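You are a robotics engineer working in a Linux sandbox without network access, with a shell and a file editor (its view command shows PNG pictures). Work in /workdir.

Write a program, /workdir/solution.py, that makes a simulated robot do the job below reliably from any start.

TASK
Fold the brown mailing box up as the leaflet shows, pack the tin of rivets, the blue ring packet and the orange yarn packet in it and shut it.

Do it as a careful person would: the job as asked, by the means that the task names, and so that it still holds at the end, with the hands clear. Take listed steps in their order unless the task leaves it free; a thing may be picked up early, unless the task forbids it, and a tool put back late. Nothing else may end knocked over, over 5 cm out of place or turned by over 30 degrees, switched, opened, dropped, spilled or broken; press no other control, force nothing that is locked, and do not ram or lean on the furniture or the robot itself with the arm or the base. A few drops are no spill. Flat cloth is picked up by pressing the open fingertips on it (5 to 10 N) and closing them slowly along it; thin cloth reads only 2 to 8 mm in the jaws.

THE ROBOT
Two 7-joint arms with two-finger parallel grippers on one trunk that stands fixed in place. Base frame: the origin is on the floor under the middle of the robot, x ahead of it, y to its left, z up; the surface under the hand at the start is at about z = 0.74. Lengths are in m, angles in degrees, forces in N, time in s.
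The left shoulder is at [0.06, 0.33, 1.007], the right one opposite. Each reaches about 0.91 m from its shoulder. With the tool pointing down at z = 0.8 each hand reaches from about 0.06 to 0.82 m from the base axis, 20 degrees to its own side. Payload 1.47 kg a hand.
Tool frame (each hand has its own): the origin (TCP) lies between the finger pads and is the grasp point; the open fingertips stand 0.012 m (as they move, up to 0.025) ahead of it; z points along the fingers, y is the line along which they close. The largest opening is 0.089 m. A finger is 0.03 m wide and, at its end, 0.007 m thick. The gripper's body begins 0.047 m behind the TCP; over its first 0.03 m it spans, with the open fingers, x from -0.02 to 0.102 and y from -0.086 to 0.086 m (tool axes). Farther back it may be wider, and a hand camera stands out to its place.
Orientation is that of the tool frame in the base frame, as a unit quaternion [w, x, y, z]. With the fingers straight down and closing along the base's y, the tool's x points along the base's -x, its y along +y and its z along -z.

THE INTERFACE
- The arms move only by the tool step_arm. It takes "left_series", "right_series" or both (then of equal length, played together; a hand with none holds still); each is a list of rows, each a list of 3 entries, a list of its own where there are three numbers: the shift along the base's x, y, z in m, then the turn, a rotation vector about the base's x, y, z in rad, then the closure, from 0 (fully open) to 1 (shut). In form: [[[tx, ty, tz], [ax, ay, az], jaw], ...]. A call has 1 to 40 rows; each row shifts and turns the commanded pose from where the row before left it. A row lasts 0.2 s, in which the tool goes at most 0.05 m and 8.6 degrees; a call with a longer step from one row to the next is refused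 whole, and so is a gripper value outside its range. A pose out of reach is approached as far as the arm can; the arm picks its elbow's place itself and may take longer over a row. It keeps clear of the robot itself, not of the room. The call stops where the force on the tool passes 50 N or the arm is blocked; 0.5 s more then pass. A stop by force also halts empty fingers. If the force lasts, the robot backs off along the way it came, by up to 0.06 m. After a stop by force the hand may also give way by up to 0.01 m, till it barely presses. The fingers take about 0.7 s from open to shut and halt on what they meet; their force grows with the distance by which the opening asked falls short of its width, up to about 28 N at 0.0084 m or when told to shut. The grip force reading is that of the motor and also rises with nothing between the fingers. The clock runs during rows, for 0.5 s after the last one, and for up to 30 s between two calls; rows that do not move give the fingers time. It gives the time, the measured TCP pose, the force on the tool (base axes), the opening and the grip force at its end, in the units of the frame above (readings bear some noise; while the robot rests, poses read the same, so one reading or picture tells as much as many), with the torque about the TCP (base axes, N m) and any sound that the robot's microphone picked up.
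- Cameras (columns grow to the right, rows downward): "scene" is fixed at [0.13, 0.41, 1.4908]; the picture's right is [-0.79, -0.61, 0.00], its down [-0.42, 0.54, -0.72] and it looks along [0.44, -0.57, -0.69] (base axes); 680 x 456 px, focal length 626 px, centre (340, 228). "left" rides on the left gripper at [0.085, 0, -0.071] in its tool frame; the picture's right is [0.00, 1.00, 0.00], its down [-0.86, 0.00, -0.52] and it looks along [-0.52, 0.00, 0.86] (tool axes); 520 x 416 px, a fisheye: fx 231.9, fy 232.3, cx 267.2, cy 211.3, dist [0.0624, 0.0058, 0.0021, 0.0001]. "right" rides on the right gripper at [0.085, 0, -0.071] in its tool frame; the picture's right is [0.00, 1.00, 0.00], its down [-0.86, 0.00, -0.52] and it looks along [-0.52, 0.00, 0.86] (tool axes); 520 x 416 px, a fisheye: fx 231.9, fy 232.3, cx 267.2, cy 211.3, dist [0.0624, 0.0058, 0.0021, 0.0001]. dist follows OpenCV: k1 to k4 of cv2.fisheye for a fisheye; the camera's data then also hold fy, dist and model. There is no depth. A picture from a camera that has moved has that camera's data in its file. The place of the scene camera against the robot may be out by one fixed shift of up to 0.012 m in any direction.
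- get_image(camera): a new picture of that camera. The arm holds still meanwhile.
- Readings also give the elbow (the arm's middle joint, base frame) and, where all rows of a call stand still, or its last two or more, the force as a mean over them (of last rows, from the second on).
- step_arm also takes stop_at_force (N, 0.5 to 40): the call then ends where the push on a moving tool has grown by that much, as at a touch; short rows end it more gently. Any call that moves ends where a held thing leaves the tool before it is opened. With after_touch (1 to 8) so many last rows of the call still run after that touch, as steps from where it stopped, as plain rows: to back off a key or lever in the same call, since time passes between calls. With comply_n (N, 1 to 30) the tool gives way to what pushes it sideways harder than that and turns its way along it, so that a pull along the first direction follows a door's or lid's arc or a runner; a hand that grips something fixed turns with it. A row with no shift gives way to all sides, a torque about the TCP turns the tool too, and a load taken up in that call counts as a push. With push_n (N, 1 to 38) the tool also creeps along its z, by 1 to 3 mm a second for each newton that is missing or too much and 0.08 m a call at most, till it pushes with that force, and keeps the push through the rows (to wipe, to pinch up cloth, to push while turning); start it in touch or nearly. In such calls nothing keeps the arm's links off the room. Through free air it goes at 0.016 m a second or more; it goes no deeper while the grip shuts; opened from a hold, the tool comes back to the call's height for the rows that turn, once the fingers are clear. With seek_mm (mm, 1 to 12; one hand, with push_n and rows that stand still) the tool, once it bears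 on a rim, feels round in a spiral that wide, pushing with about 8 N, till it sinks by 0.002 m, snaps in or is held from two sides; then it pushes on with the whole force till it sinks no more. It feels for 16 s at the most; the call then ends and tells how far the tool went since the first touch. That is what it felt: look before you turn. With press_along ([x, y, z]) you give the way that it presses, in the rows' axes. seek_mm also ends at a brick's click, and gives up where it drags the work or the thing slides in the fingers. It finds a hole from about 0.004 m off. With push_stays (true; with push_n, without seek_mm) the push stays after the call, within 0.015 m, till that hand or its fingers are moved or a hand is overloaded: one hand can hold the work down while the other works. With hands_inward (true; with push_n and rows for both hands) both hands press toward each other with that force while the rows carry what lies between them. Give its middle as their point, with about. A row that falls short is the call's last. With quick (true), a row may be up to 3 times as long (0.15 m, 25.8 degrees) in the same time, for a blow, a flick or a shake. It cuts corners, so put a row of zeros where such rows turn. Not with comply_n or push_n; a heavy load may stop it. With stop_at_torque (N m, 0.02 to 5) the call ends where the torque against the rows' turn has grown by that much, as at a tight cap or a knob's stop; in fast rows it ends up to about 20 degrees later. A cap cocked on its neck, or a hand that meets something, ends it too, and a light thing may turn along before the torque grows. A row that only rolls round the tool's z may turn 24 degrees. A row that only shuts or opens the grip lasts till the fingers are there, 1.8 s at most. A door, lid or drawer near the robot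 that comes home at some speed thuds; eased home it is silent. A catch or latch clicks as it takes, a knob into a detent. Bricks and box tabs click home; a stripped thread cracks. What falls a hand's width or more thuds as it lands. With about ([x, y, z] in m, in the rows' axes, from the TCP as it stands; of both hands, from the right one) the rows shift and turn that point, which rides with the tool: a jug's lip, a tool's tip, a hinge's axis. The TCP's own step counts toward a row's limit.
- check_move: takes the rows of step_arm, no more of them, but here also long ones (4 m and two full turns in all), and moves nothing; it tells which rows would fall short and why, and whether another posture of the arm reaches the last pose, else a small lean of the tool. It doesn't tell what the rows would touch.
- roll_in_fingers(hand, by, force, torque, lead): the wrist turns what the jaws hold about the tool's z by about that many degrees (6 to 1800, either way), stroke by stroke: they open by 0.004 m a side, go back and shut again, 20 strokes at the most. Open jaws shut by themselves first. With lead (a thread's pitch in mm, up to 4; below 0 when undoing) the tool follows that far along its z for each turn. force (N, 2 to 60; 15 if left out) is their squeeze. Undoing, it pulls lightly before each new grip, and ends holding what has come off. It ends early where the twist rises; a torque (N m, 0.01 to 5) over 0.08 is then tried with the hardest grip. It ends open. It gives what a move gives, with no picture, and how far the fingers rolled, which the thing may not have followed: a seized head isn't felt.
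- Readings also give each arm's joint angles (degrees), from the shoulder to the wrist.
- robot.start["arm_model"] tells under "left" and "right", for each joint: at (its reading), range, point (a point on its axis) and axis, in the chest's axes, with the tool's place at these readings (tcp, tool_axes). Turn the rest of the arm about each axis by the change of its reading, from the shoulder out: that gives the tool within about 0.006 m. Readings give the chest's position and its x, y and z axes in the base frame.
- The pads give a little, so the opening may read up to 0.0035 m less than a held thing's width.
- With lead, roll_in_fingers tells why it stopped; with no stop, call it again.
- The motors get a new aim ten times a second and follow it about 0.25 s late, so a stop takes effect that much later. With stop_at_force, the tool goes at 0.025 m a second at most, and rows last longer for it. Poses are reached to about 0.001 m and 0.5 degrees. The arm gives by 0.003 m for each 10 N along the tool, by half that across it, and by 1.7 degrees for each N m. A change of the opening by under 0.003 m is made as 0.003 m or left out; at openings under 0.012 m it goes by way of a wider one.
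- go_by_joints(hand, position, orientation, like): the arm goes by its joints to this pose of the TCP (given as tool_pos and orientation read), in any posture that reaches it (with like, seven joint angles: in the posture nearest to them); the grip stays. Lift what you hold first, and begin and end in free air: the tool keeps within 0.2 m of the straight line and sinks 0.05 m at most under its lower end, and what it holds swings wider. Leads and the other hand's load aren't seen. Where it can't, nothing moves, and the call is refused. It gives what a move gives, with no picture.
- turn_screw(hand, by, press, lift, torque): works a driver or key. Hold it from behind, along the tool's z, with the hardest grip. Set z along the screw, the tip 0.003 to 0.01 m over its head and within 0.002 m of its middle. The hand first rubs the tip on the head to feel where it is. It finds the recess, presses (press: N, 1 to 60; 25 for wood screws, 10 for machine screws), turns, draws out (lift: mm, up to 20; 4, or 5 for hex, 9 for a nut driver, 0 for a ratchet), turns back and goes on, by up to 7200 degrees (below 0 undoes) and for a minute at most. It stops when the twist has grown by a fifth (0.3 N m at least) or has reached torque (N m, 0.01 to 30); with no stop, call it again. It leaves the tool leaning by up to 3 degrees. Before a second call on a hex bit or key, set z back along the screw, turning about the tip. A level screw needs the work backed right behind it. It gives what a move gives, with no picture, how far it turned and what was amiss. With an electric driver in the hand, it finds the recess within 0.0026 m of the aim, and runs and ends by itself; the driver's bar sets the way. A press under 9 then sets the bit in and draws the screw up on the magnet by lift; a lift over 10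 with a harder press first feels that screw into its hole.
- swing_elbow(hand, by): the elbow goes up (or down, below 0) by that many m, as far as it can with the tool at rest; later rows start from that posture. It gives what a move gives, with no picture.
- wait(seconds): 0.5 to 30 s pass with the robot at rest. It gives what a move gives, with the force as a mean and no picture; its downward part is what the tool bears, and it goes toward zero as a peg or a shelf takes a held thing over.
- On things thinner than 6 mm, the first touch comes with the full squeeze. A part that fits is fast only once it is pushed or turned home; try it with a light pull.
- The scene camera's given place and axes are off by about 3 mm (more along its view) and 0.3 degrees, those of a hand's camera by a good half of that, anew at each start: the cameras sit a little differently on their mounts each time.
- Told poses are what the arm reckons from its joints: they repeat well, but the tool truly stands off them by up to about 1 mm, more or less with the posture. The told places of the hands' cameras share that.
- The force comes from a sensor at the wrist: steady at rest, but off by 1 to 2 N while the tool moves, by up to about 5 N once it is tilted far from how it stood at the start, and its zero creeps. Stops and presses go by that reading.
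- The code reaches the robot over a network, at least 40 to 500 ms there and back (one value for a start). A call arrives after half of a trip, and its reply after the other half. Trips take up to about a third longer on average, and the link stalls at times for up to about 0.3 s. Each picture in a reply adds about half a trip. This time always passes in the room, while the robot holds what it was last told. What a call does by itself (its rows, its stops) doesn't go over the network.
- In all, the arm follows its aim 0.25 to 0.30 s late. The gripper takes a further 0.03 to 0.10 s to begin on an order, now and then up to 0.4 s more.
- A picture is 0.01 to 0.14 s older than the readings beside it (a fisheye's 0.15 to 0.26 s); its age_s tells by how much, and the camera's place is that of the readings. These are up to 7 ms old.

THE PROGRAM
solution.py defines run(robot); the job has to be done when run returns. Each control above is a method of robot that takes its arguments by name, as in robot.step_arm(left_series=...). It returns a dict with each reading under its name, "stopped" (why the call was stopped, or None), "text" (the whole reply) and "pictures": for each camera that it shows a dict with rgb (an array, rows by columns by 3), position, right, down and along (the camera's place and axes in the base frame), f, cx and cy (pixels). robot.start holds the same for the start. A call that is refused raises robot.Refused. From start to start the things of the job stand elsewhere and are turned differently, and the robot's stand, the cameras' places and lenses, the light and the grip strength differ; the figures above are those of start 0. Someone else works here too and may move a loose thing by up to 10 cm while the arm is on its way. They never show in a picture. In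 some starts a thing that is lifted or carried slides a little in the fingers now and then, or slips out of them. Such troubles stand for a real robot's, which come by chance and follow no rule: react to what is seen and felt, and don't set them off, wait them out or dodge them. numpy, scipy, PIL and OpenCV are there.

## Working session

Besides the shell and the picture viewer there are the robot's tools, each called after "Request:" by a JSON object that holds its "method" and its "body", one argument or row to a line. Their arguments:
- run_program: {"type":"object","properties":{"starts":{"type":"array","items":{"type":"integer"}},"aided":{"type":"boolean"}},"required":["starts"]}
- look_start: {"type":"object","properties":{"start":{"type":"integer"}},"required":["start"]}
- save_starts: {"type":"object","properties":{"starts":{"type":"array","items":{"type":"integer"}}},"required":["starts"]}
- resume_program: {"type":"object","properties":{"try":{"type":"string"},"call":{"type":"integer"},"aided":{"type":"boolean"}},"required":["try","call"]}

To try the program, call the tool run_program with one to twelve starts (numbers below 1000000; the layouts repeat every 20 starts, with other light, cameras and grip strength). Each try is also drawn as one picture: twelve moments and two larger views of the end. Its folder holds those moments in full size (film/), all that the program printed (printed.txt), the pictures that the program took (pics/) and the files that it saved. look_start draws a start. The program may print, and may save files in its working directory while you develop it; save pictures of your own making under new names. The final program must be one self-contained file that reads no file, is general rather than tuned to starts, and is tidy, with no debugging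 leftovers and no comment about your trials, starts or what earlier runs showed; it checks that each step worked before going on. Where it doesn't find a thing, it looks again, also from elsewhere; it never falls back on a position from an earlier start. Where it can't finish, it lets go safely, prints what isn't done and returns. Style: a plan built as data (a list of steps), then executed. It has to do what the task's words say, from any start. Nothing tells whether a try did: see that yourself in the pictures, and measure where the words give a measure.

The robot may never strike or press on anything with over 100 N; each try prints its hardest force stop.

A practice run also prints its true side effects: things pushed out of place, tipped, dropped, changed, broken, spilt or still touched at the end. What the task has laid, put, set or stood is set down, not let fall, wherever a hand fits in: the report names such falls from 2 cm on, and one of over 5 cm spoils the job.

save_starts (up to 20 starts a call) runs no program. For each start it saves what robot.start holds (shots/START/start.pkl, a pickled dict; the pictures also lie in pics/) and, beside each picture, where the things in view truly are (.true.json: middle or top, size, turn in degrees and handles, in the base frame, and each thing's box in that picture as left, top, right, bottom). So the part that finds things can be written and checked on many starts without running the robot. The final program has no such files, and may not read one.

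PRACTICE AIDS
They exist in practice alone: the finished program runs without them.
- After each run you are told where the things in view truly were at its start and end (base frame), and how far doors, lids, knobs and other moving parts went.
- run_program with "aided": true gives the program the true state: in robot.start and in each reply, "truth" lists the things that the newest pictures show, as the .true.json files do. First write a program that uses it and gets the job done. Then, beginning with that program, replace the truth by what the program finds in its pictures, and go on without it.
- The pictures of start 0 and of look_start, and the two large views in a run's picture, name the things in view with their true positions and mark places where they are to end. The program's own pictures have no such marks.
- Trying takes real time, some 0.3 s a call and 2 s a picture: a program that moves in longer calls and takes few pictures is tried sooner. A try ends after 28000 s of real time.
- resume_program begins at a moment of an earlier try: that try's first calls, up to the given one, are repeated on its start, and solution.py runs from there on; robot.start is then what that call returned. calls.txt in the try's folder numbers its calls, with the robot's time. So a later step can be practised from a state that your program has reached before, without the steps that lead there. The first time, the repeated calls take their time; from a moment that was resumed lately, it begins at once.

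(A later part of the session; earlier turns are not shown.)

```bash
cd /workdir && cat build.sh && wc -l src/*.py && ./build.sh "TRIES=2" && python -c "import ast;ast.parse(open('solution.py').read())" && cat src/dev.py && cat logs.sh
```

```text
#!/bin/sh
# build.sh            -> final;  build.sh 'RESUME=None;LAST=99;TRACE=();TRIES=3' -> dev
cd /workdir; cat src/a_*.py src/b_*.py src/c_*.py src/d_*.py src/e_*.py src/f_*.py > solution.py
if [ -n "$1" ]; then cat src/dev.py >> solution.py; echo "RESUME=None;LAST=99;TRACE=()" >> solution.py; echo "$1" >> solution.py; fi
python -c "exec(open('solution.py').read())"
  186 src/a_geometry.py
  235 src/b_vision.py
  177 src/c_hands.py
   66 src/d_job.py
  105 src/dev.py
  412 src/e_skills.py
   70 src/f_plan.py
 1251 total


# ======================= DEV HOOKS (never in the final file)
import pickle, glob, copy, builtins, time, traceback
np.set_printoptions(suppress=True, linewidth=220, precision=1)
def log(*a):
    with open('log.txt','a') as f: builtins.print(*a,file=f)
print=log
TN={'near side':'right side','far side':'left side','near front ear':'right front ear','far front ear':'left front ear','near back ear':'right back ear','far back ear':'left back ear','front wall':'front wall','wall top':'wall top','inner wall':'inner wall','back wall':'back wall','lid':'lid','near wing':'right lid wing','far wing':'left lid wing','flap':'lid flap'}
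AB=lambda n:n if n in('lid','flap','tilt') else ''.join(w[0] for w in n.split())
PIV={'right side':(76.5,0),'left side':(-76.5,0),'front wall':(0,-76.5),'back wall':(0,76.5)}
class Spy:
    def __init__(s,robot,n=0): s._r=robot; s.n=n; s.start=robot.start; s.Refused=robot.Refused; s.T={}; s.reset(); s.job=None; s.trace=False; s.last=None
    def reset(s): s.j6=[999,999]; s.j5=[0,0]; s.cl=999; s.F=[0,0]; s.j7=[0,0]; s.j4=[999,999]
    def __getattr__(s,k):
        f=getattr(s._r,k)
        def g(**kw):
            s.n+=1; r=f(**kw); s.last=r if k!='get_image' else s.last
            for t in r.get('truth') or []: s.T[t['name']]=t
            for i,h in enumerate(HANDS):
                q=r.get(h+'_joint angles')
                if q: s.j6[i]=min(s.j6[i],q[5]); s.j5[i]=max(s.j5[i],abs(q[4])); s.j7[i]=max(s.j7[i],abs(q[6])); s.j4[i]=min(s.j4[i],q[3]); s.F[i]=max(s.F[i],np.linalg.norm(r[h+'_wrist_force']))
            x=[l[:200] for l in r.get('text','').split('\n') if ('heard' in l or 'stopped' in l or 'reach' in l) and not l.startswith('stops so far') and 'as much as was asked' not in l]
            if x: log('    @%d'%s.n,x)
            if s.trace and k in('step_arm','wait'): s.state('   @%d'%s.n,True)
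            return r
        return g
    def true_box(s):
        b=s.T.get('brown mailing box')
        if not b: return None
        out=Box({n:s.T['brown mailing box '+m]['now'] for n,m in TN.items() if 'now' in s.T.get('brown mailing box '+m,{})})
        yaw=b['yaw']; tilt=b['tilt']; c=np.array(b['centre'])*1000
        a,d=s.T.get('brown mailing box right side'),s.T.get('brown mailing box left side')
        if a and d:
            v=np.array(a['pivot'])-d['pivot']; y2=np.degrees(np.arctan2(v[1],v[0]))
            if abs(wrap(y2-yaw))<1: yaw=yaw+wrap(y2-yaw)/2
        o=c-turn(UP,yaw)@tipped((0,0,1.5),tilt)
        out.update(x=o[0],y=o[1],yaw=yaw,tilt=tilt); out['back wall']=out['back wall']-tilt
        return out
    def state(s,tag,hands=False):
        t=s.true_box(); b=s.job.box; o=''
        if hands:
            for h in HANDS:
                H=s.job.hands; H.reading=s.last; p=H.pose(h); tip=b.local(p.place+p.axes[:,2]*tip_reach(p.gap))
                if tip[2]<190: o+='%s%s g%.0f F%s '%(h[0],np.round(tip),p.gap,H.force(h)@b.axes)
        if t:
            o+='err%s %.1f '%(b.local(t.origin)[:2],wrap(t['yaw']-b['yaw']))
            o+=' '.join('%s=%.0f'%(AB(n),t[n])+('/%.0f'%b[n] if not hands and abs(b[n]-t[n])>4 else '') for n in (SHOW if hands and SHOW else list(TN)+['tilt']) if (abs(t[n])>1.5 or abs(b[n])>4) and not (b[n]==90 and abs(t[n]-90)<2.5))
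            o+=''.join(' %s%s'%(i.name[0],np.round(t.local(from_robot(s.T[i.name]['centre']))).astype(int)) for i in ITEMS if i.name in s.T and np.abs(t.local(from_robot(s.T[i.name]['centre']))).max()<100)
        else: o+=' '.join('%s=%.0f'%(AB(n),b[n]) for n in list(TN)+['tilt'] if abs(b[n])>1 and b[n]!=90)
        log(tag,o)
_in_steps=in_steps
def in_steps(start,stops,step,swing):
    fr=_in_steps(start,stops,step,swing)
    for f in fr:
        A,B=(hand_balls({**start,**f}[h]) for h in HANDS)
        SPY.cl=min(SPY.cl,(np.linalg.norm(A[:,None,:3]-B[None,:,:3],axis=2)-A[:,3][:,None]-B[:,3][None]).min())
    return fr
_move=Hands.move
def split(self,step=45,swing=8,still=0,touch=None,**ways):
    n=len(next(iter(ways.values())))
    if not (SPY.trace and SPLIT) or touch or n<2: return _move(self,step,swing,still,touch,**ways)
    for k in range(n): _move(self,step,swing,still if k==n-1 else 0,None,**{h:[w[k]] for h,w in ways.items()})
Hands.move=split; SPLIT=True
_agreement=agreement
def agreement(box,charts):
    a=_agreement(box,charts); SPY.agree.append(round(float(a),2))
    SPY.looks.append((SPY.n,dict(box),dict(SPY.true_box() or {}),[(c.shot.picture,c.shot.clear,SPY.job.hands.mounting[h].copy()) for c,h in zip(charts,HANDS)])); return a
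_me=mounting_errors
def mounting_errors(box,shots):
    t0=time.time(); e=_me(box,shots); log('   mount',{h:np.round(v,2).tolist() for h,v in e.items()},'%.0fs'%(time.time()-t0))
    pickle.dump((dict(box),dict(SPY.true_box() or {}),{h:[(s.picture,s.clear) for s in v] for h,v in shots.items()}),open('calib.pkl','wb')); return e
_sight=sight
def sight(item,shots,middle,reach):
    r=_sight(item,shots,middle,reach); t=SPY.T.get(item.name)
    SPY.sights.append((SPY.n,item.name,middle,reach,t,[(s.picture,np.packbits(s.clear),s.eye,s.axes) for s in shots]))
    o='none' if r is None else '%s y%.0f m%.2f'%(np.round(r.place[:2]),r.yaw%180,r.misfit)
    if t and r: o+=' err%s z%.0f y%.0f t%.0f'%(np.array(t['centre'][:2])*1000-r.place[:2],t['centre'][2]*1000-740,t['yaw']%180,t['tilt'])
    if VERBOSE or r is None or (t and np.abs(np.array(t['centre'][:2])*1000-r.place[:2]).max()>6): log('      see',item.name[:4],reach,o)
    return r
VERBOSE=False; SHOW=None
def run(robot):
    global SPY
    first=0; SPY=Spy(robot); SPY.agree=[]; SPY.looks=[]; SPY.sights=[]
    if RESUME:
        m,first=min(((pickle.load(open('/workdir/runs/%s/marks.pkl'%r,'rb'))[k],k) for r,k in RESUME),key=lambda c:abs(c[0]['reading']['time']-robot.start['time']))
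        SPY.n=m['n']; SPY.T=m['T']; SPY.start={**m['reading'],**robot.start,'arm_model':m['arms'],'chest position':[0,0,1.0068]}
    job=Job(SPY); SPY.job=job; SPY.last=SPY.start; marks={}
    if RESUME:
        job.hands.aim={h:Pose(*a) for h,a in m['aim'].items()}; job.box=Box(m['box'])
        for k,v in m['rest'].items(): setattr(job,k,v)
        job.hands.mounting=m['mount']; job.shots=[Shot(p,m['mount'][k],np.vstack([hand_balls(job.hands.pose(h)) for h in HANDS])) for p,k in zip(m['shots'],HANDS)]
    try:
        for number,step in list(enumerate(PLAN))[first:LAST+1]:
            marks[number]=copy.deepcopy(dict(n=SPY.n,mount=job.hands.mounting,T=SPY.T,arms=SPY.start['arm_model'],reading={k:v for k,v in job.hands.reading.items() if k!='pictures'},aim={h:tuple(a) for h,a in job.hands.aim.items()},box=dict(job.box),shots=[s.picture for s in job.shots],rest={k:v for k,v in vars(job).items() if k not in('hands','box','shots')}))
            pickle.dump(marks,open('marks.pkl','wb'))
            SPY.reset(); SPY.agree=[]; SPY.trace=number in TRACE; n0=SPY.n
            ok=carry_out(job,step); SPY.trace=False
            SPY.state('%d %s @%d t%.0f [%.0f %.0f %.0f] ag%s cl%.0f F%.0f/%.0f j4 %.0f/%.0f j5 %.0f/%.0f j6 %.0f/%.0f j7 %.0f/%.0f |'%(number,step.name[-16:],n0,job.hands.reading['time'],job.box['x'],job.box['y'],job.box['yaw'],SPY.agree,SPY.cl,*SPY.F,*SPY.j4,*SPY.j5,*SPY.j6,*SPY.j7))
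            if not ok: log('GAVE UP'); break
        else:
            marks[number+1]=copy.deepcopy(dict(n=SPY.n,mount=job.hands.mounting,T=SPY.T,arms=SPY.start['arm_model'],reading={k:v for k,v in job.hands.reading.items() if k!='pictures'},aim={h:tuple(a) for h,a in job.hands.aim.items()},box=dict(job.box),shots=[s.picture for s in job.shots],rest={k:v for k,v in vars(job).items() if k not in('hands','box','shots')}))
            pickle.dump(marks,open('marks.pkl','wb')); log('END @%d'%SPY.n)
    except Exception: log(traceback.format_exc())
    pickle.dump(SPY.looks,open('looks.pkl','wb')); pickle.dump(SPY.sights,open('sights.pkl','wb'))
#!/bin/sh
for d in $(ls -d /workdir/runs/*|sort -V|tail -${1:-1}); do echo "== $(basename $d)"; cut -c1-${2:-260} $d/log.txt; done
```

```bash
cd /workdir && cat src/e_skills.py
```

```text
# ---------------------------------------------------------------- working the card

SOFT, FIRM = vec(0.7, 0.7, 0.5), vec(0.35, 0.35, 0.3)
HOLDING = {"left": pointing_down(FRONT, 22, FRONT), "right": pointing_down(BACK, 22, BACK)}


def spoke(way, angle):
    """The unit vector along a panel that lay this way and is folded up by this angle."""
    return level(way) * np.cos(np.radians(angle)) + UP * np.sin(np.radians(angle))


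def survey(job):
    """Bring the arms into a good posture, and find the blank and the table's edge."""
    hands = job.hands
    for hand, spot in zip(HANDS, VIEWPOINTS[0]):
        hands.go(hand, hands.aim[hand]._replace(place=vec(400, 1.2 * spot[1], 350), gap=0.0))
    for hand in HANDS:
        hands.jump(hand, hands.aim[hand]._replace(axes=pointing_down(0)))
    job.find(())
    job.edge = table_edge(job.shots, job.box["x"] - 60)


def calibrate(job):
    """Learn how the cameras sit on the hands, by seeing the flat blank from several sides."""
    box, views = job.box, []
    for camera in (FRONT, FAR, BACK):
        job.look_over_box(camera)
        views.append(job.shots)
        if not job.settle(box, ()) or np.linalg.norm(job.box.origin - box.origin) > 15:
            raise Setback("the blank has moved")
    for hand, error in mounting_errors(job.box, dict(zip(HANDS, zip(*views)))).items():
        job.hands.mounting[hand] += error
    job.look()


def touch_card(hands, hand, pose):
    """Lower the shut fingertips toward a pose on the table till they touch the card that lies there."""
    hands.go(hand, moved(pose, 60 * UP), still=2)
    hands.tare(hand)
    if not hands.go(hand, moved(pose, -6 * UP), touch=3) or hands.pose(hand).place[2] > pose.place[2] + 18:
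        raise Setback("the card is not where it was seen")


def hold(hands, hand, pose, force):
    """Hold the box down, building the force up bit by bit so that it doesn't slide."""
    touch_card(hands, hand, pose)
    for share in (0.45, 0.8, 1, 1, 1):
        hands.go(hand, hands.bearing(hand, share * force * UP, FIRM), step=3)


def roomy_place(job, inset):
    """The box set square, as near and as far left as the table's edge and the things on it allow."""
    goal = job.box.but({"x": max(job.edge + inset, 410), "y": 0, "yaw": 180})
    things, y = clutter(job.box, job.shots, job.edge), -40
    for slab in goal.slabs():
        abreast = things[(things[:, 0] > slab[:, 0].min() - 30) & (things[:, 0] < slab[:, 0].max() + 30)]
        y = min([y, *(abreast[:, 1] - 42 - slab[:, 1].max())])
    return goal.but({"y": y})


def drag(job, goal):
    """Drag the box toward a place with one hand pressed on the floor and one on the lid, if both reach."""
    hands, box = job.hands, job.box
    spots = {"left": vec(0, -15, 0), "right": vec(0, 193, 0)}
    shift, twist = goal.origin - box.origin, wrap(goal["yaw"] - box["yaw"])
    if hands.arms["left"].span(box.world(spots["left"]))[0] > 800:
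        spots, twist = {"right": vec(0, 15, 0)}, 0
    share = min(1, 150 / max(np.linalg.norm(goal.world(spot) - box.world(spot)) for spot in spots.values()))
    stages = [box.moved(part * shift, part * twist) for part in np.linspace(0, share, 5)]
    ways = {}
    for hand, spot in spots.items():
        # The fingertips slide ahead of the card by nearly a third of its way.
        slip = 0.3 * (stages[-1].world(spot) - box.world(spot)) @ stages[2].axes
        axes = stages[2].axes.T @ hands.arms[hand].reaching([stage.world(spot) for stage in stages])
        ways[hand] = [stage.tip(spot + part * slip, axes) for stage, part in zip(stages, np.linspace(-0.5, 0.5, 5))]
    hands.above(**{hand: way[0] for hand, way in ways.items()})
    for hand, way in ways.items():
        touch_card(hands, hand, way[0])
    pressed = {hand: hands.aim[hand].place - 2.5 * UP - way[0].place for hand, way in ways.items()}
    job.box = stages[-1]
    hands.move(step=5, swing=2, **{hand: [moved(pose, pressed[hand]) for pose in way] for hand, way in ways.items()})


def slide(job, inset):
    """Bring the box to where both hands can work on it; it goes left last, past what lies there."""
    goal = roomy_place(job, inset)
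    for _ in range(8):
        across, along, _ = np.abs(goal.origin - job.box.origin)
        twist = abs(wrap(goal["yaw"] - job.box["yaw"]))
        if max(across, along) < 12 and twist < 4:
            return
        waypoint = goal.but({"y": min(max(job.box["y"], -270), goal["y"])})
        with suppress(Setback):
            drag(job, goal if across < 40 and twist < 12 else waypoint)
        job.look()
    raise Setback("the box would not slide to its place")


def lift_edge(job, hand, camera, hinge, way, length, push, angles, weight):
    """Raise a flat panel a little by the friction of a finger's pad on its edge, while the other hand holds."""
    hands, holder, heading = job.hands, OTHER[hand], way + job.box["yaw"]

    def at(reach, height):
        return job.box.pad(hinge + level(way) * reach + UP * height, pointing_down(camera, 5, way), 62, way)

    hands.go(hand, at(length + 7, 60))
    hands.ease(hand, at(length + 7, 8))
    hands.go(hand, at(length + 7, -1), at(length - 6, -1), step=7)
    for angle in angles:
        height = hands.pose(hand).place[2] - at(0, 0.8).place[2]
        step = length * (spoke(heading, angle) - spoke(heading, np.degrees(np.arcsin(np.clip(height / length, 0, 1)))))
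        force = spoke(heading, angle) * push - spoke(heading, angle + 90) * min(220, 15 * angle) / length
        counter = weight * UP - 0.75 * (force - force[2] * UP)
        hands.move(step=4, **{hand: [hands.bearing(hand, force, SOFT, step)],
                              holder: [hands.bearing(holder, counter, FIRM)]})
        if hands.force(hand) @ spoke(heading, angle) < 0.35 * push:
            raise Setback("the panel's edge slipped off the finger")


def push_over(job, hand, camera, hinge, way, length, over, pause, gap):
    """Get a fingertip under a panel that is a little raised, and bend it well past where it is to stay."""
    hands, box = job.hands, job.box

    def at(reach, height, lean=17):
        return box.pad(hinge + level(way) * reach + UP * height, pointing_down(camera, lean, way), gap, way)

    def behind(angle):
        point = spoke(0, angle) * (length - 10) + spoke(0, angle - 90) * CARD / 2
        return at(point[0], point[2] + CARD / 2, np.interp(angle, (50, 110), (17, 12)))

    if hands.aim[hand].place[2] > 100:
        hands.go(hand, at(length + 8, 60))
        hands.ease(hand, at(length + 8, 5))
    hands.go(hand, at(length + 8, 5), at(length - 10, 5), step=10)
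    hands.go(hand, *map(behind, np.linspace(15, over, 9)), step=7)
    hands.wait(pause)
    hands.go(hand, *map(behind, np.linspace(over, 45, 5)), step=12)
    hands.go(hand, at(length + 8, 110))


def fold_up(job, panel, spot, lean, camera, lift_at, push_at, over, pause, gap=62):
    """Fold up a panel of the floor or the lid with the right hand, while the left holds at a spot."""
    _, way, offset, outline = PANELS[panel]
    length = max(np.array(outline) @ level(way)[:2]) - offset
    hinge = [level(way) * offset + np.abs(level(way + 90)) * along for along in (lift_at, push_at)]
    hands, holding = job.hands, job.box.tip((*spot, 0), pointing_down(FRONT, lean, FRONT))
    beside = job.box.pad(hinge[0] + level(way) * (length + 8), pointing_down(camera, 5, way), 62, way)
    hands.above(left=holding, right=beside)
    hold(hands, "left", holding, 26)
    if job.box[panel] < 13:
        lift_edge(job, "right", camera, hinge[0], way, length, 15, (1, 6, 13, 22, 32, 42), 26)
        hands.move(step=6, left=[hands.bearing("left", 20 * UP, FIRM)], right=[moved(beside, 8 * UP)])
    push_over(job, "right", camera, hinge[1], way, length, over, pause, gap)


def fold_ears(job, end, over, pause):
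    """Bend in the two ears at the front or the back end, while the other hand holds the floor."""
    hands, box = job.hands, job.box
    hand, spot, name = ("left", (0, 25), "front") if end == FRONT else ("right", (0, -18), "back")
    holder, axes = OTHER[hand], pointing_down(end)
    finger = np.array([(x, y, z) for z, width, depth in ((0, 16, 6), (-7, 9, 12), (-22, 9, 12), (-22, 16, 6))
                       for x in (-width, width) for y in (-depth, depth)]) @ axes.T

    def behind(side, angle, height=18):
        """The pose at which the fingers just touch the ear of this side, bent by this angle."""
        way = PANELS[side][1]
        up, inward = spoke(way, box[side]), spoke(way, box[side] + 90)
        along, ahead = (turn(np.cross(level(end), inward), angle) @ v for v in (level(end), inward))
        point = level(way) * 76.5 + level(end) * 73.5 + UP * CARD / 2 + 20 * up + 36 * along
        point -= ahead * ((finger @ ahead).max() + CARD / 2)
        return box.tip((*point[:2], max(point[2], height)), axes)

    hands.above(**{hand: behind("far side", -14), holder: box.tip((*spot, 0), HOLDING[holder])})
    hold(hands, holder, box.tip((*spot, 0), HOLDING[holder]), 20)
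    for side in ("far side", "near side"):
        hands.go(hand, behind(side, -14, 80), behind(side, -14, 58))
        hands.ease(hand, behind(side, -14))
        hands.go(hand, *(behind(side, angle) for angle in np.linspace(0, over, 12)), step=12, still=1)
        hands.wait(pause)
        hands.go(hand, *(behind(side, angle) for angle in np.linspace(over, 62, 5)), behind(side, 62, 80), step=20)


def raise_front(job):
    """Swing the whole front up by its far edge, which creases the front wall and the wall top."""
    hands, box = job.hands, job.box

    def at(y, z, lean=10):
        return box.pad((0, y, z), pointing_down(FAR, lean, FRONT), 62, FRONT)

    hands.above(left=at(-178, 0), right=box.tip((0, 25, 0), HOLDING["right"]))
    hold(hands, "right", box.tip((0, 25, 0), HOLDING["right"]), 20)
    if box["front wall"] + box["wall top"] / 2 < 8:
        # The front curls under the push, so the pad is laid back to scoop its edge up.
        lift_edge(job, "left", FAR, vec(0, -76.5, 0), FRONT, 94.5, 7, (1, 6, 11), 20)
        hands.go("left", moved(at(-164, 18, 35), hands.aim["left"].place - at(-164, 18, 5).place), swing=3)
    else:
        hands.go("left", at(-182, 60, 25), at(-182, 7, 25), at(-165, 9, 30), step=20)
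    hands.go("left", at(-154, 21, 35), at(-143, 45, 28), at(-122.5, 67.5, 18), at(-89.5, 78.5), at(-70, 80),
             at(-54.5, 78), step=7)
    hands.wait(4)
    hands.go("left", at(-90, 82), at(-120, 78), at(-165, 70), at(-165, 120), step=15)


def roll_wall(job):
    """Roll the front over the ears, pinch it till the tabs are at the slots, and press them home."""
    hands, box = job.hands, job.box

    def hook(y, z):
        return box.tip((0, y, z), pointing_down(FRONT, 12, FRONT))

    def claw(y, z, lean, gap):
        return box.pad((0, y, z), pointing_down(FAR, lean, FRONT), gap, FRONT)

    def on_ears(z):
        return box.tip((0, 75, z), pointing_down(BACK), WIDEST)

    # Pressing on the back ears keeps both sides upright.
    hands.above(left=hook(-165, 0), right=on_ears(0))
    hands.move(left=[hook(-165, 110)], right=[on_ears(70)])
    hands.ease("right", on_ears(58))
    hands.go("right", on_ears(46), on_ears(26), step=3, still=2)
    if hands.force("right")[2] < 4:
        raise Setback("the back ears are not under the fingers")
    for _ in range(3):
        hands.go("right", hands.bearing("right", 19 * UP, FIRM * UP), step=3)
    hands.go("left", hook(-165, 50))
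    hands.go("left", hook(-138, 58), hook(-110, 68), hook(-80, 66), hook(-58, 57), hook(-42, 49), hook(-25, 44),
             hook(-21, 36), hook(-25, 28), hook(-32, 20), hook(-39, 15), step=6, still=1)
    hands.wait(4)
    hands.go("left", hook(-28, 26), hook(-22, 40), hook(-30, 58), hook(-55, 76), hook(-75, 90), hook(-110, 110), step=10)
    hands.heard = ""
    hands.go("left", claw(-122, 95, 25, 86), claw(-122, 34, 25, 86))
    for stage in ((-100, 37, 25, 78), (-80, 38, 25, 62), (-79.5, 34, 20, 50), (-79.5, 24, 15, 46),
                  (-79.5, 16, 10, 37), (-79.5, 11, 5, 26), (-79, 9, 0, 18), (-78.5, 9, 0, 10)):
        hands.go("left", claw(*stage), step=6, swing=3, still=2)
    hands.go("left", hands.aim["left"]._replace(gap=0.0), still=4)
    hands.go("right", on_ears(100))

    # The tabs drag on the floor; rocking the pinch walks them to the slots.
    wall = box.local(hands.pose("left").place) - tip_reach(0) * UP
    for lean in (0, 6, 0, 8, 0, -4, 8, 0):
        hands.go("left", box.tip(wall - vec(0, 1, 1), pointing_down(FAR, lean, FRONT)), swing=3, still=1)
        if lean == 0 and hands.pose("left").gap < 11:
            break
    pinched = hands.pose("left").gap
    hands.go("left", hands.aim["left"]._replace(gap=44.0), still=3)
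    hands.go("left", moved(hands.aim["left"], 70 * UP), step=20)
    if not 6 < pinched < 12:
        raise Setback("the inner wall did not come up to the slots")
    hands.go("left", box.tip((0, -70.5, 70), pointing_down(FAR)), still=2)
    hands.ease("left", box.tip((0, -70.5, 56), pointing_down(FAR)))
    hands.go("left", box.tip((0, -70.5, 30), pointing_down(FAR)), step=2, still=1)
    if "click" not in hands.heard:
        raise Setback("the tabs did not click into their slots")


def crease_back_wall(job):
    """Hold the lid flat and tip the tray up on end, which creases the back wall."""
    hands, box = job.hands, job.box

    def at(y, tilt):
        return box.heel(tipped((0, y, 22), tilt), pointing_down(FRONT, np.interp(tilt, (40, 92), (20, 5)), FRONT))

    hands.above(left=at(-88, 0), right=box.tip((0, 150, 0), HOLDING["right"]))
    hold(hands, "right", box.tip((0, 150, 0), HOLDING["right"]), 22)
    hands.go("left", raised(at(-88, 0), 90))
    hands.ease("left", at(-88, 0))
    hands.go("left", at(-68, 0), step=10, still=1)
    hands.go("left", *(at(-68 - tilt / 45, tilt) for tilt in (10, 25, 40, 55, 70, 82, 92)), step=10)
    hands.wait(8)
    hands.go("left", *(at(-70, tilt) for tilt in (80, 65, 50, 40)), at(-110, 40), step=20)


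def lower_tray(job):
    """Press the tipped tray down, so that the lid rises instead."""
    hands, box = job.hands, job.box

    def at(z, tilt):
        return box.tip(tipped((0, -73, z), tilt), pointing_down(FRONT, 10, FRONT))

    hands.above(left=at(75, box["tilt"]), right=box.tip((0, 260, 0), pointing_down(FAR)))
    hands.go("left", at(75, box["tilt"]), *(at(47, tilt) for tilt in np.linspace(box["tilt"], 0, 5)), step=15, still=1)


def on_lid(angle, along):
    """A point on the lid's outer face; the back wall and then the lid take the angle between them."""
    wall = min(angle, 90)
    return vec(0, 76.5, CARD / 2) + 45.5 * spoke(BACK, wall) + along * spoke(BACK, angle) + spoke(BACK, angle - 90) * CARD / 2


def shut_lid(job):
    """Swing the lid over with the right hand, while the left tucks its flap in behind the front wall."""
    hands, box = job.hands, job.box
    start = box["back wall"] + box["lid"]

    def pushing(angle, along, lean):
        axes = pointing_down(BACK, lean, BACK)
        if angle < 90 - lean:
            return box.heel(on_lid(angle, 142) + axes[:, 2] * (142 - along), axes)
        return box.heel(on_lid(angle, along), axes)

    def front(y, z):
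        return box.heel((0, y, z), pointing_down(FRONT, 25, FRONT))

    def tucking(angle, bend, along):
        hinge = on_lid(angle, 142) + spoke(BACK, angle + 90) * CARD / 2
        return front(*(hinge + along * spoke(BACK, angle + bend) + spoke(BACK, angle + bend - 90) * CARD / 2)[1:])

    behind = moved(pushing(start, 124, 20), box.axes @ vec(0, 30, 0))
    hands.above(left=front(-88, 0), right=behind)
    hands.go("left", front(-88, 60))
    hands.ease("left", front(-88, 25))
    hands.go("left", front(-78, 25))
    hands.ease("right", behind)
    stages = [(angle, 124, 20) for angle in np.linspace(start, max(start, 90), 5)]
    stages += [stage for stage in ((105, 105, 20), (120, 85, 20), (130, 70, 20), (140, 58, 20), (150, 48, 15),
                                   (158, 45, 10)) if stage[0] > start]
    hands.go("right", *(pushing(*stage) for stage in stages), step=12, still=1)
    hands.go("left", front(-100, 30), front(-105, 72), tucking(158, 55, 26), tucking(158, 80, 25),
             tucking(158, 104, 24), step=12, still=1)
    for angle in (163, 168):
        hands.move(left=[tucking(angle, 104, 22)], right=[pushing(angle, 45, 5)], step=5, still=1)
    hands.go("left", front(-90, 65), front(-90, 100))
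    hands.go("right", pushing(175, 45, 5), pushing(180, 45, 0), pushing(183, 45, 0), step=3, still=2)


# ---------------------------------------------------------------- packing

GRIP_HEIGHT, CARRY_HEIGHT, OVER_WALL = 8, 32, 61


def grip_on(arm, item, seen, height):
    """The open hand's pose over an item, with its camera to the left, clear of the leaflet."""
    quarters = np.round(wrap(min(65, arm.span(seen.place)[1] + 105) - seen.yaw) / 90)
    width = item.size[1 - int(quarters) % 2]
    pose = Box().tip(seen.place + height * UP, pointing_down(seen.yaw + 90 * quarters), width)
    return pose._replace(gap=width + 22.0)


def check_grip(hands, item):
    if not min(item.size) - 7 < hands.pose("left").gap < max(item.size) + 3:
        raise Setback(f"the {item.name} is not between the fingers")


def pick_up(job, item, seen):
    """Come down on an item, looking again on the way, and grip it."""
    hands, arm, height = job.hands, job.hands.arms["left"], 130
    hands.above(left=grip_on(arm, item, seen, height), right=job.box.tip((0, 250, 0), pointing_down(FAR)))
    for _ in range(6):
        hands.go("left", grip_on(arm, item, seen, height), still=2)
        before, seen = seen, sight(item, [hands.shot("left")], seen.place, 140)
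        if not seen:
            raise Setback(f"the {item.name} is no longer where it was seen")
        shift = np.linalg.norm(seen.place - before.place)
        if height < 130 and shift < 8:
            break
        height = 62 if shift < 30 else 130
    hands.go("left", grip_on(arm, item, seen, height), still=1)
    hands.ease("left", grip_on(arm, item, seen, GRIP_HEIGHT))
    hands.go("left", hands.aim["left"]._replace(gap=0.0), still=4)
    check_grip(hands, item)
    job.picked_at = hands.aim["left"]


def set_down(job, pose):
    """Lower what the left hand holds till it rests, let go and rise."""
    hands, job.picked_at = job.hands, None
    hands.tare("left")
    hands.go("left", moved(pose, -5 * UP), touch=3)
    hands.go("left", hands.aim["left"]._replace(gap=hands.pose("left").gap + 11), still=3)
    hands.go("left", moved(hands.aim["left"], 90 * UP), step=20)


def lies_inside(box, item, seen):
    """Whether an item lies in the box, clear of where the wings and the flap come down."""
    x, y, _ = box.local(seen.place)
    return abs(x) < 70 - min(item.size) / 2 and min(item.size) / 2 - 62 < y < 60


def pack(job, item, spot, camera):
    """Carry an item low over the table and the front wall, and set it down at its spot in the box."""
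    hands, box = job.hands, job.box
    seen = job.seek(item)
    if not lies_inside(box, item, seen):
        pick_up(job, item, seen)
        width = hands.pose("left").gap

        def at(y, height):
            return box.tip((spot[0], y, height), pointing_down(camera), width)._replace(gap=0.0)

        for pose in (moved(job.picked_at, (CARRY_HEIGHT - GRIP_HEIGHT) * UP), at(-135, CARRY_HEIGHT),
                     at(-122, OVER_WALL), at(spot[1], OVER_WALL)):
            hands.go("left", pose, step=25, still=1)
            check_grip(hands, item)
        set_down(job, at(spot[1], CARD + GRIP_HEIGHT - BOARD))
        job.look()
    if not lies_inside(job.box, item, job.seek(item)):
        raise Setback(f"the {item.name} does not lie in the box")


def let_go(job):
    """Put a held item back where it was taken from, and free the hands of anything else."""
    hands = job.hands
    if job.picked_at and hands.grips("left"):
        hands.go("left", raised(hands.aim["left"], 90), raised(job.picked_at, 90), still=1)
        set_down(job, job.picked_at)
    job.picked_at = None
    for hand in filter(hands.grips, HANDS):
        hands.go(hand, hands.aim[hand]._replace(gap=hands.pose(hand).gap + 20), still=3)
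    hands.above()
```

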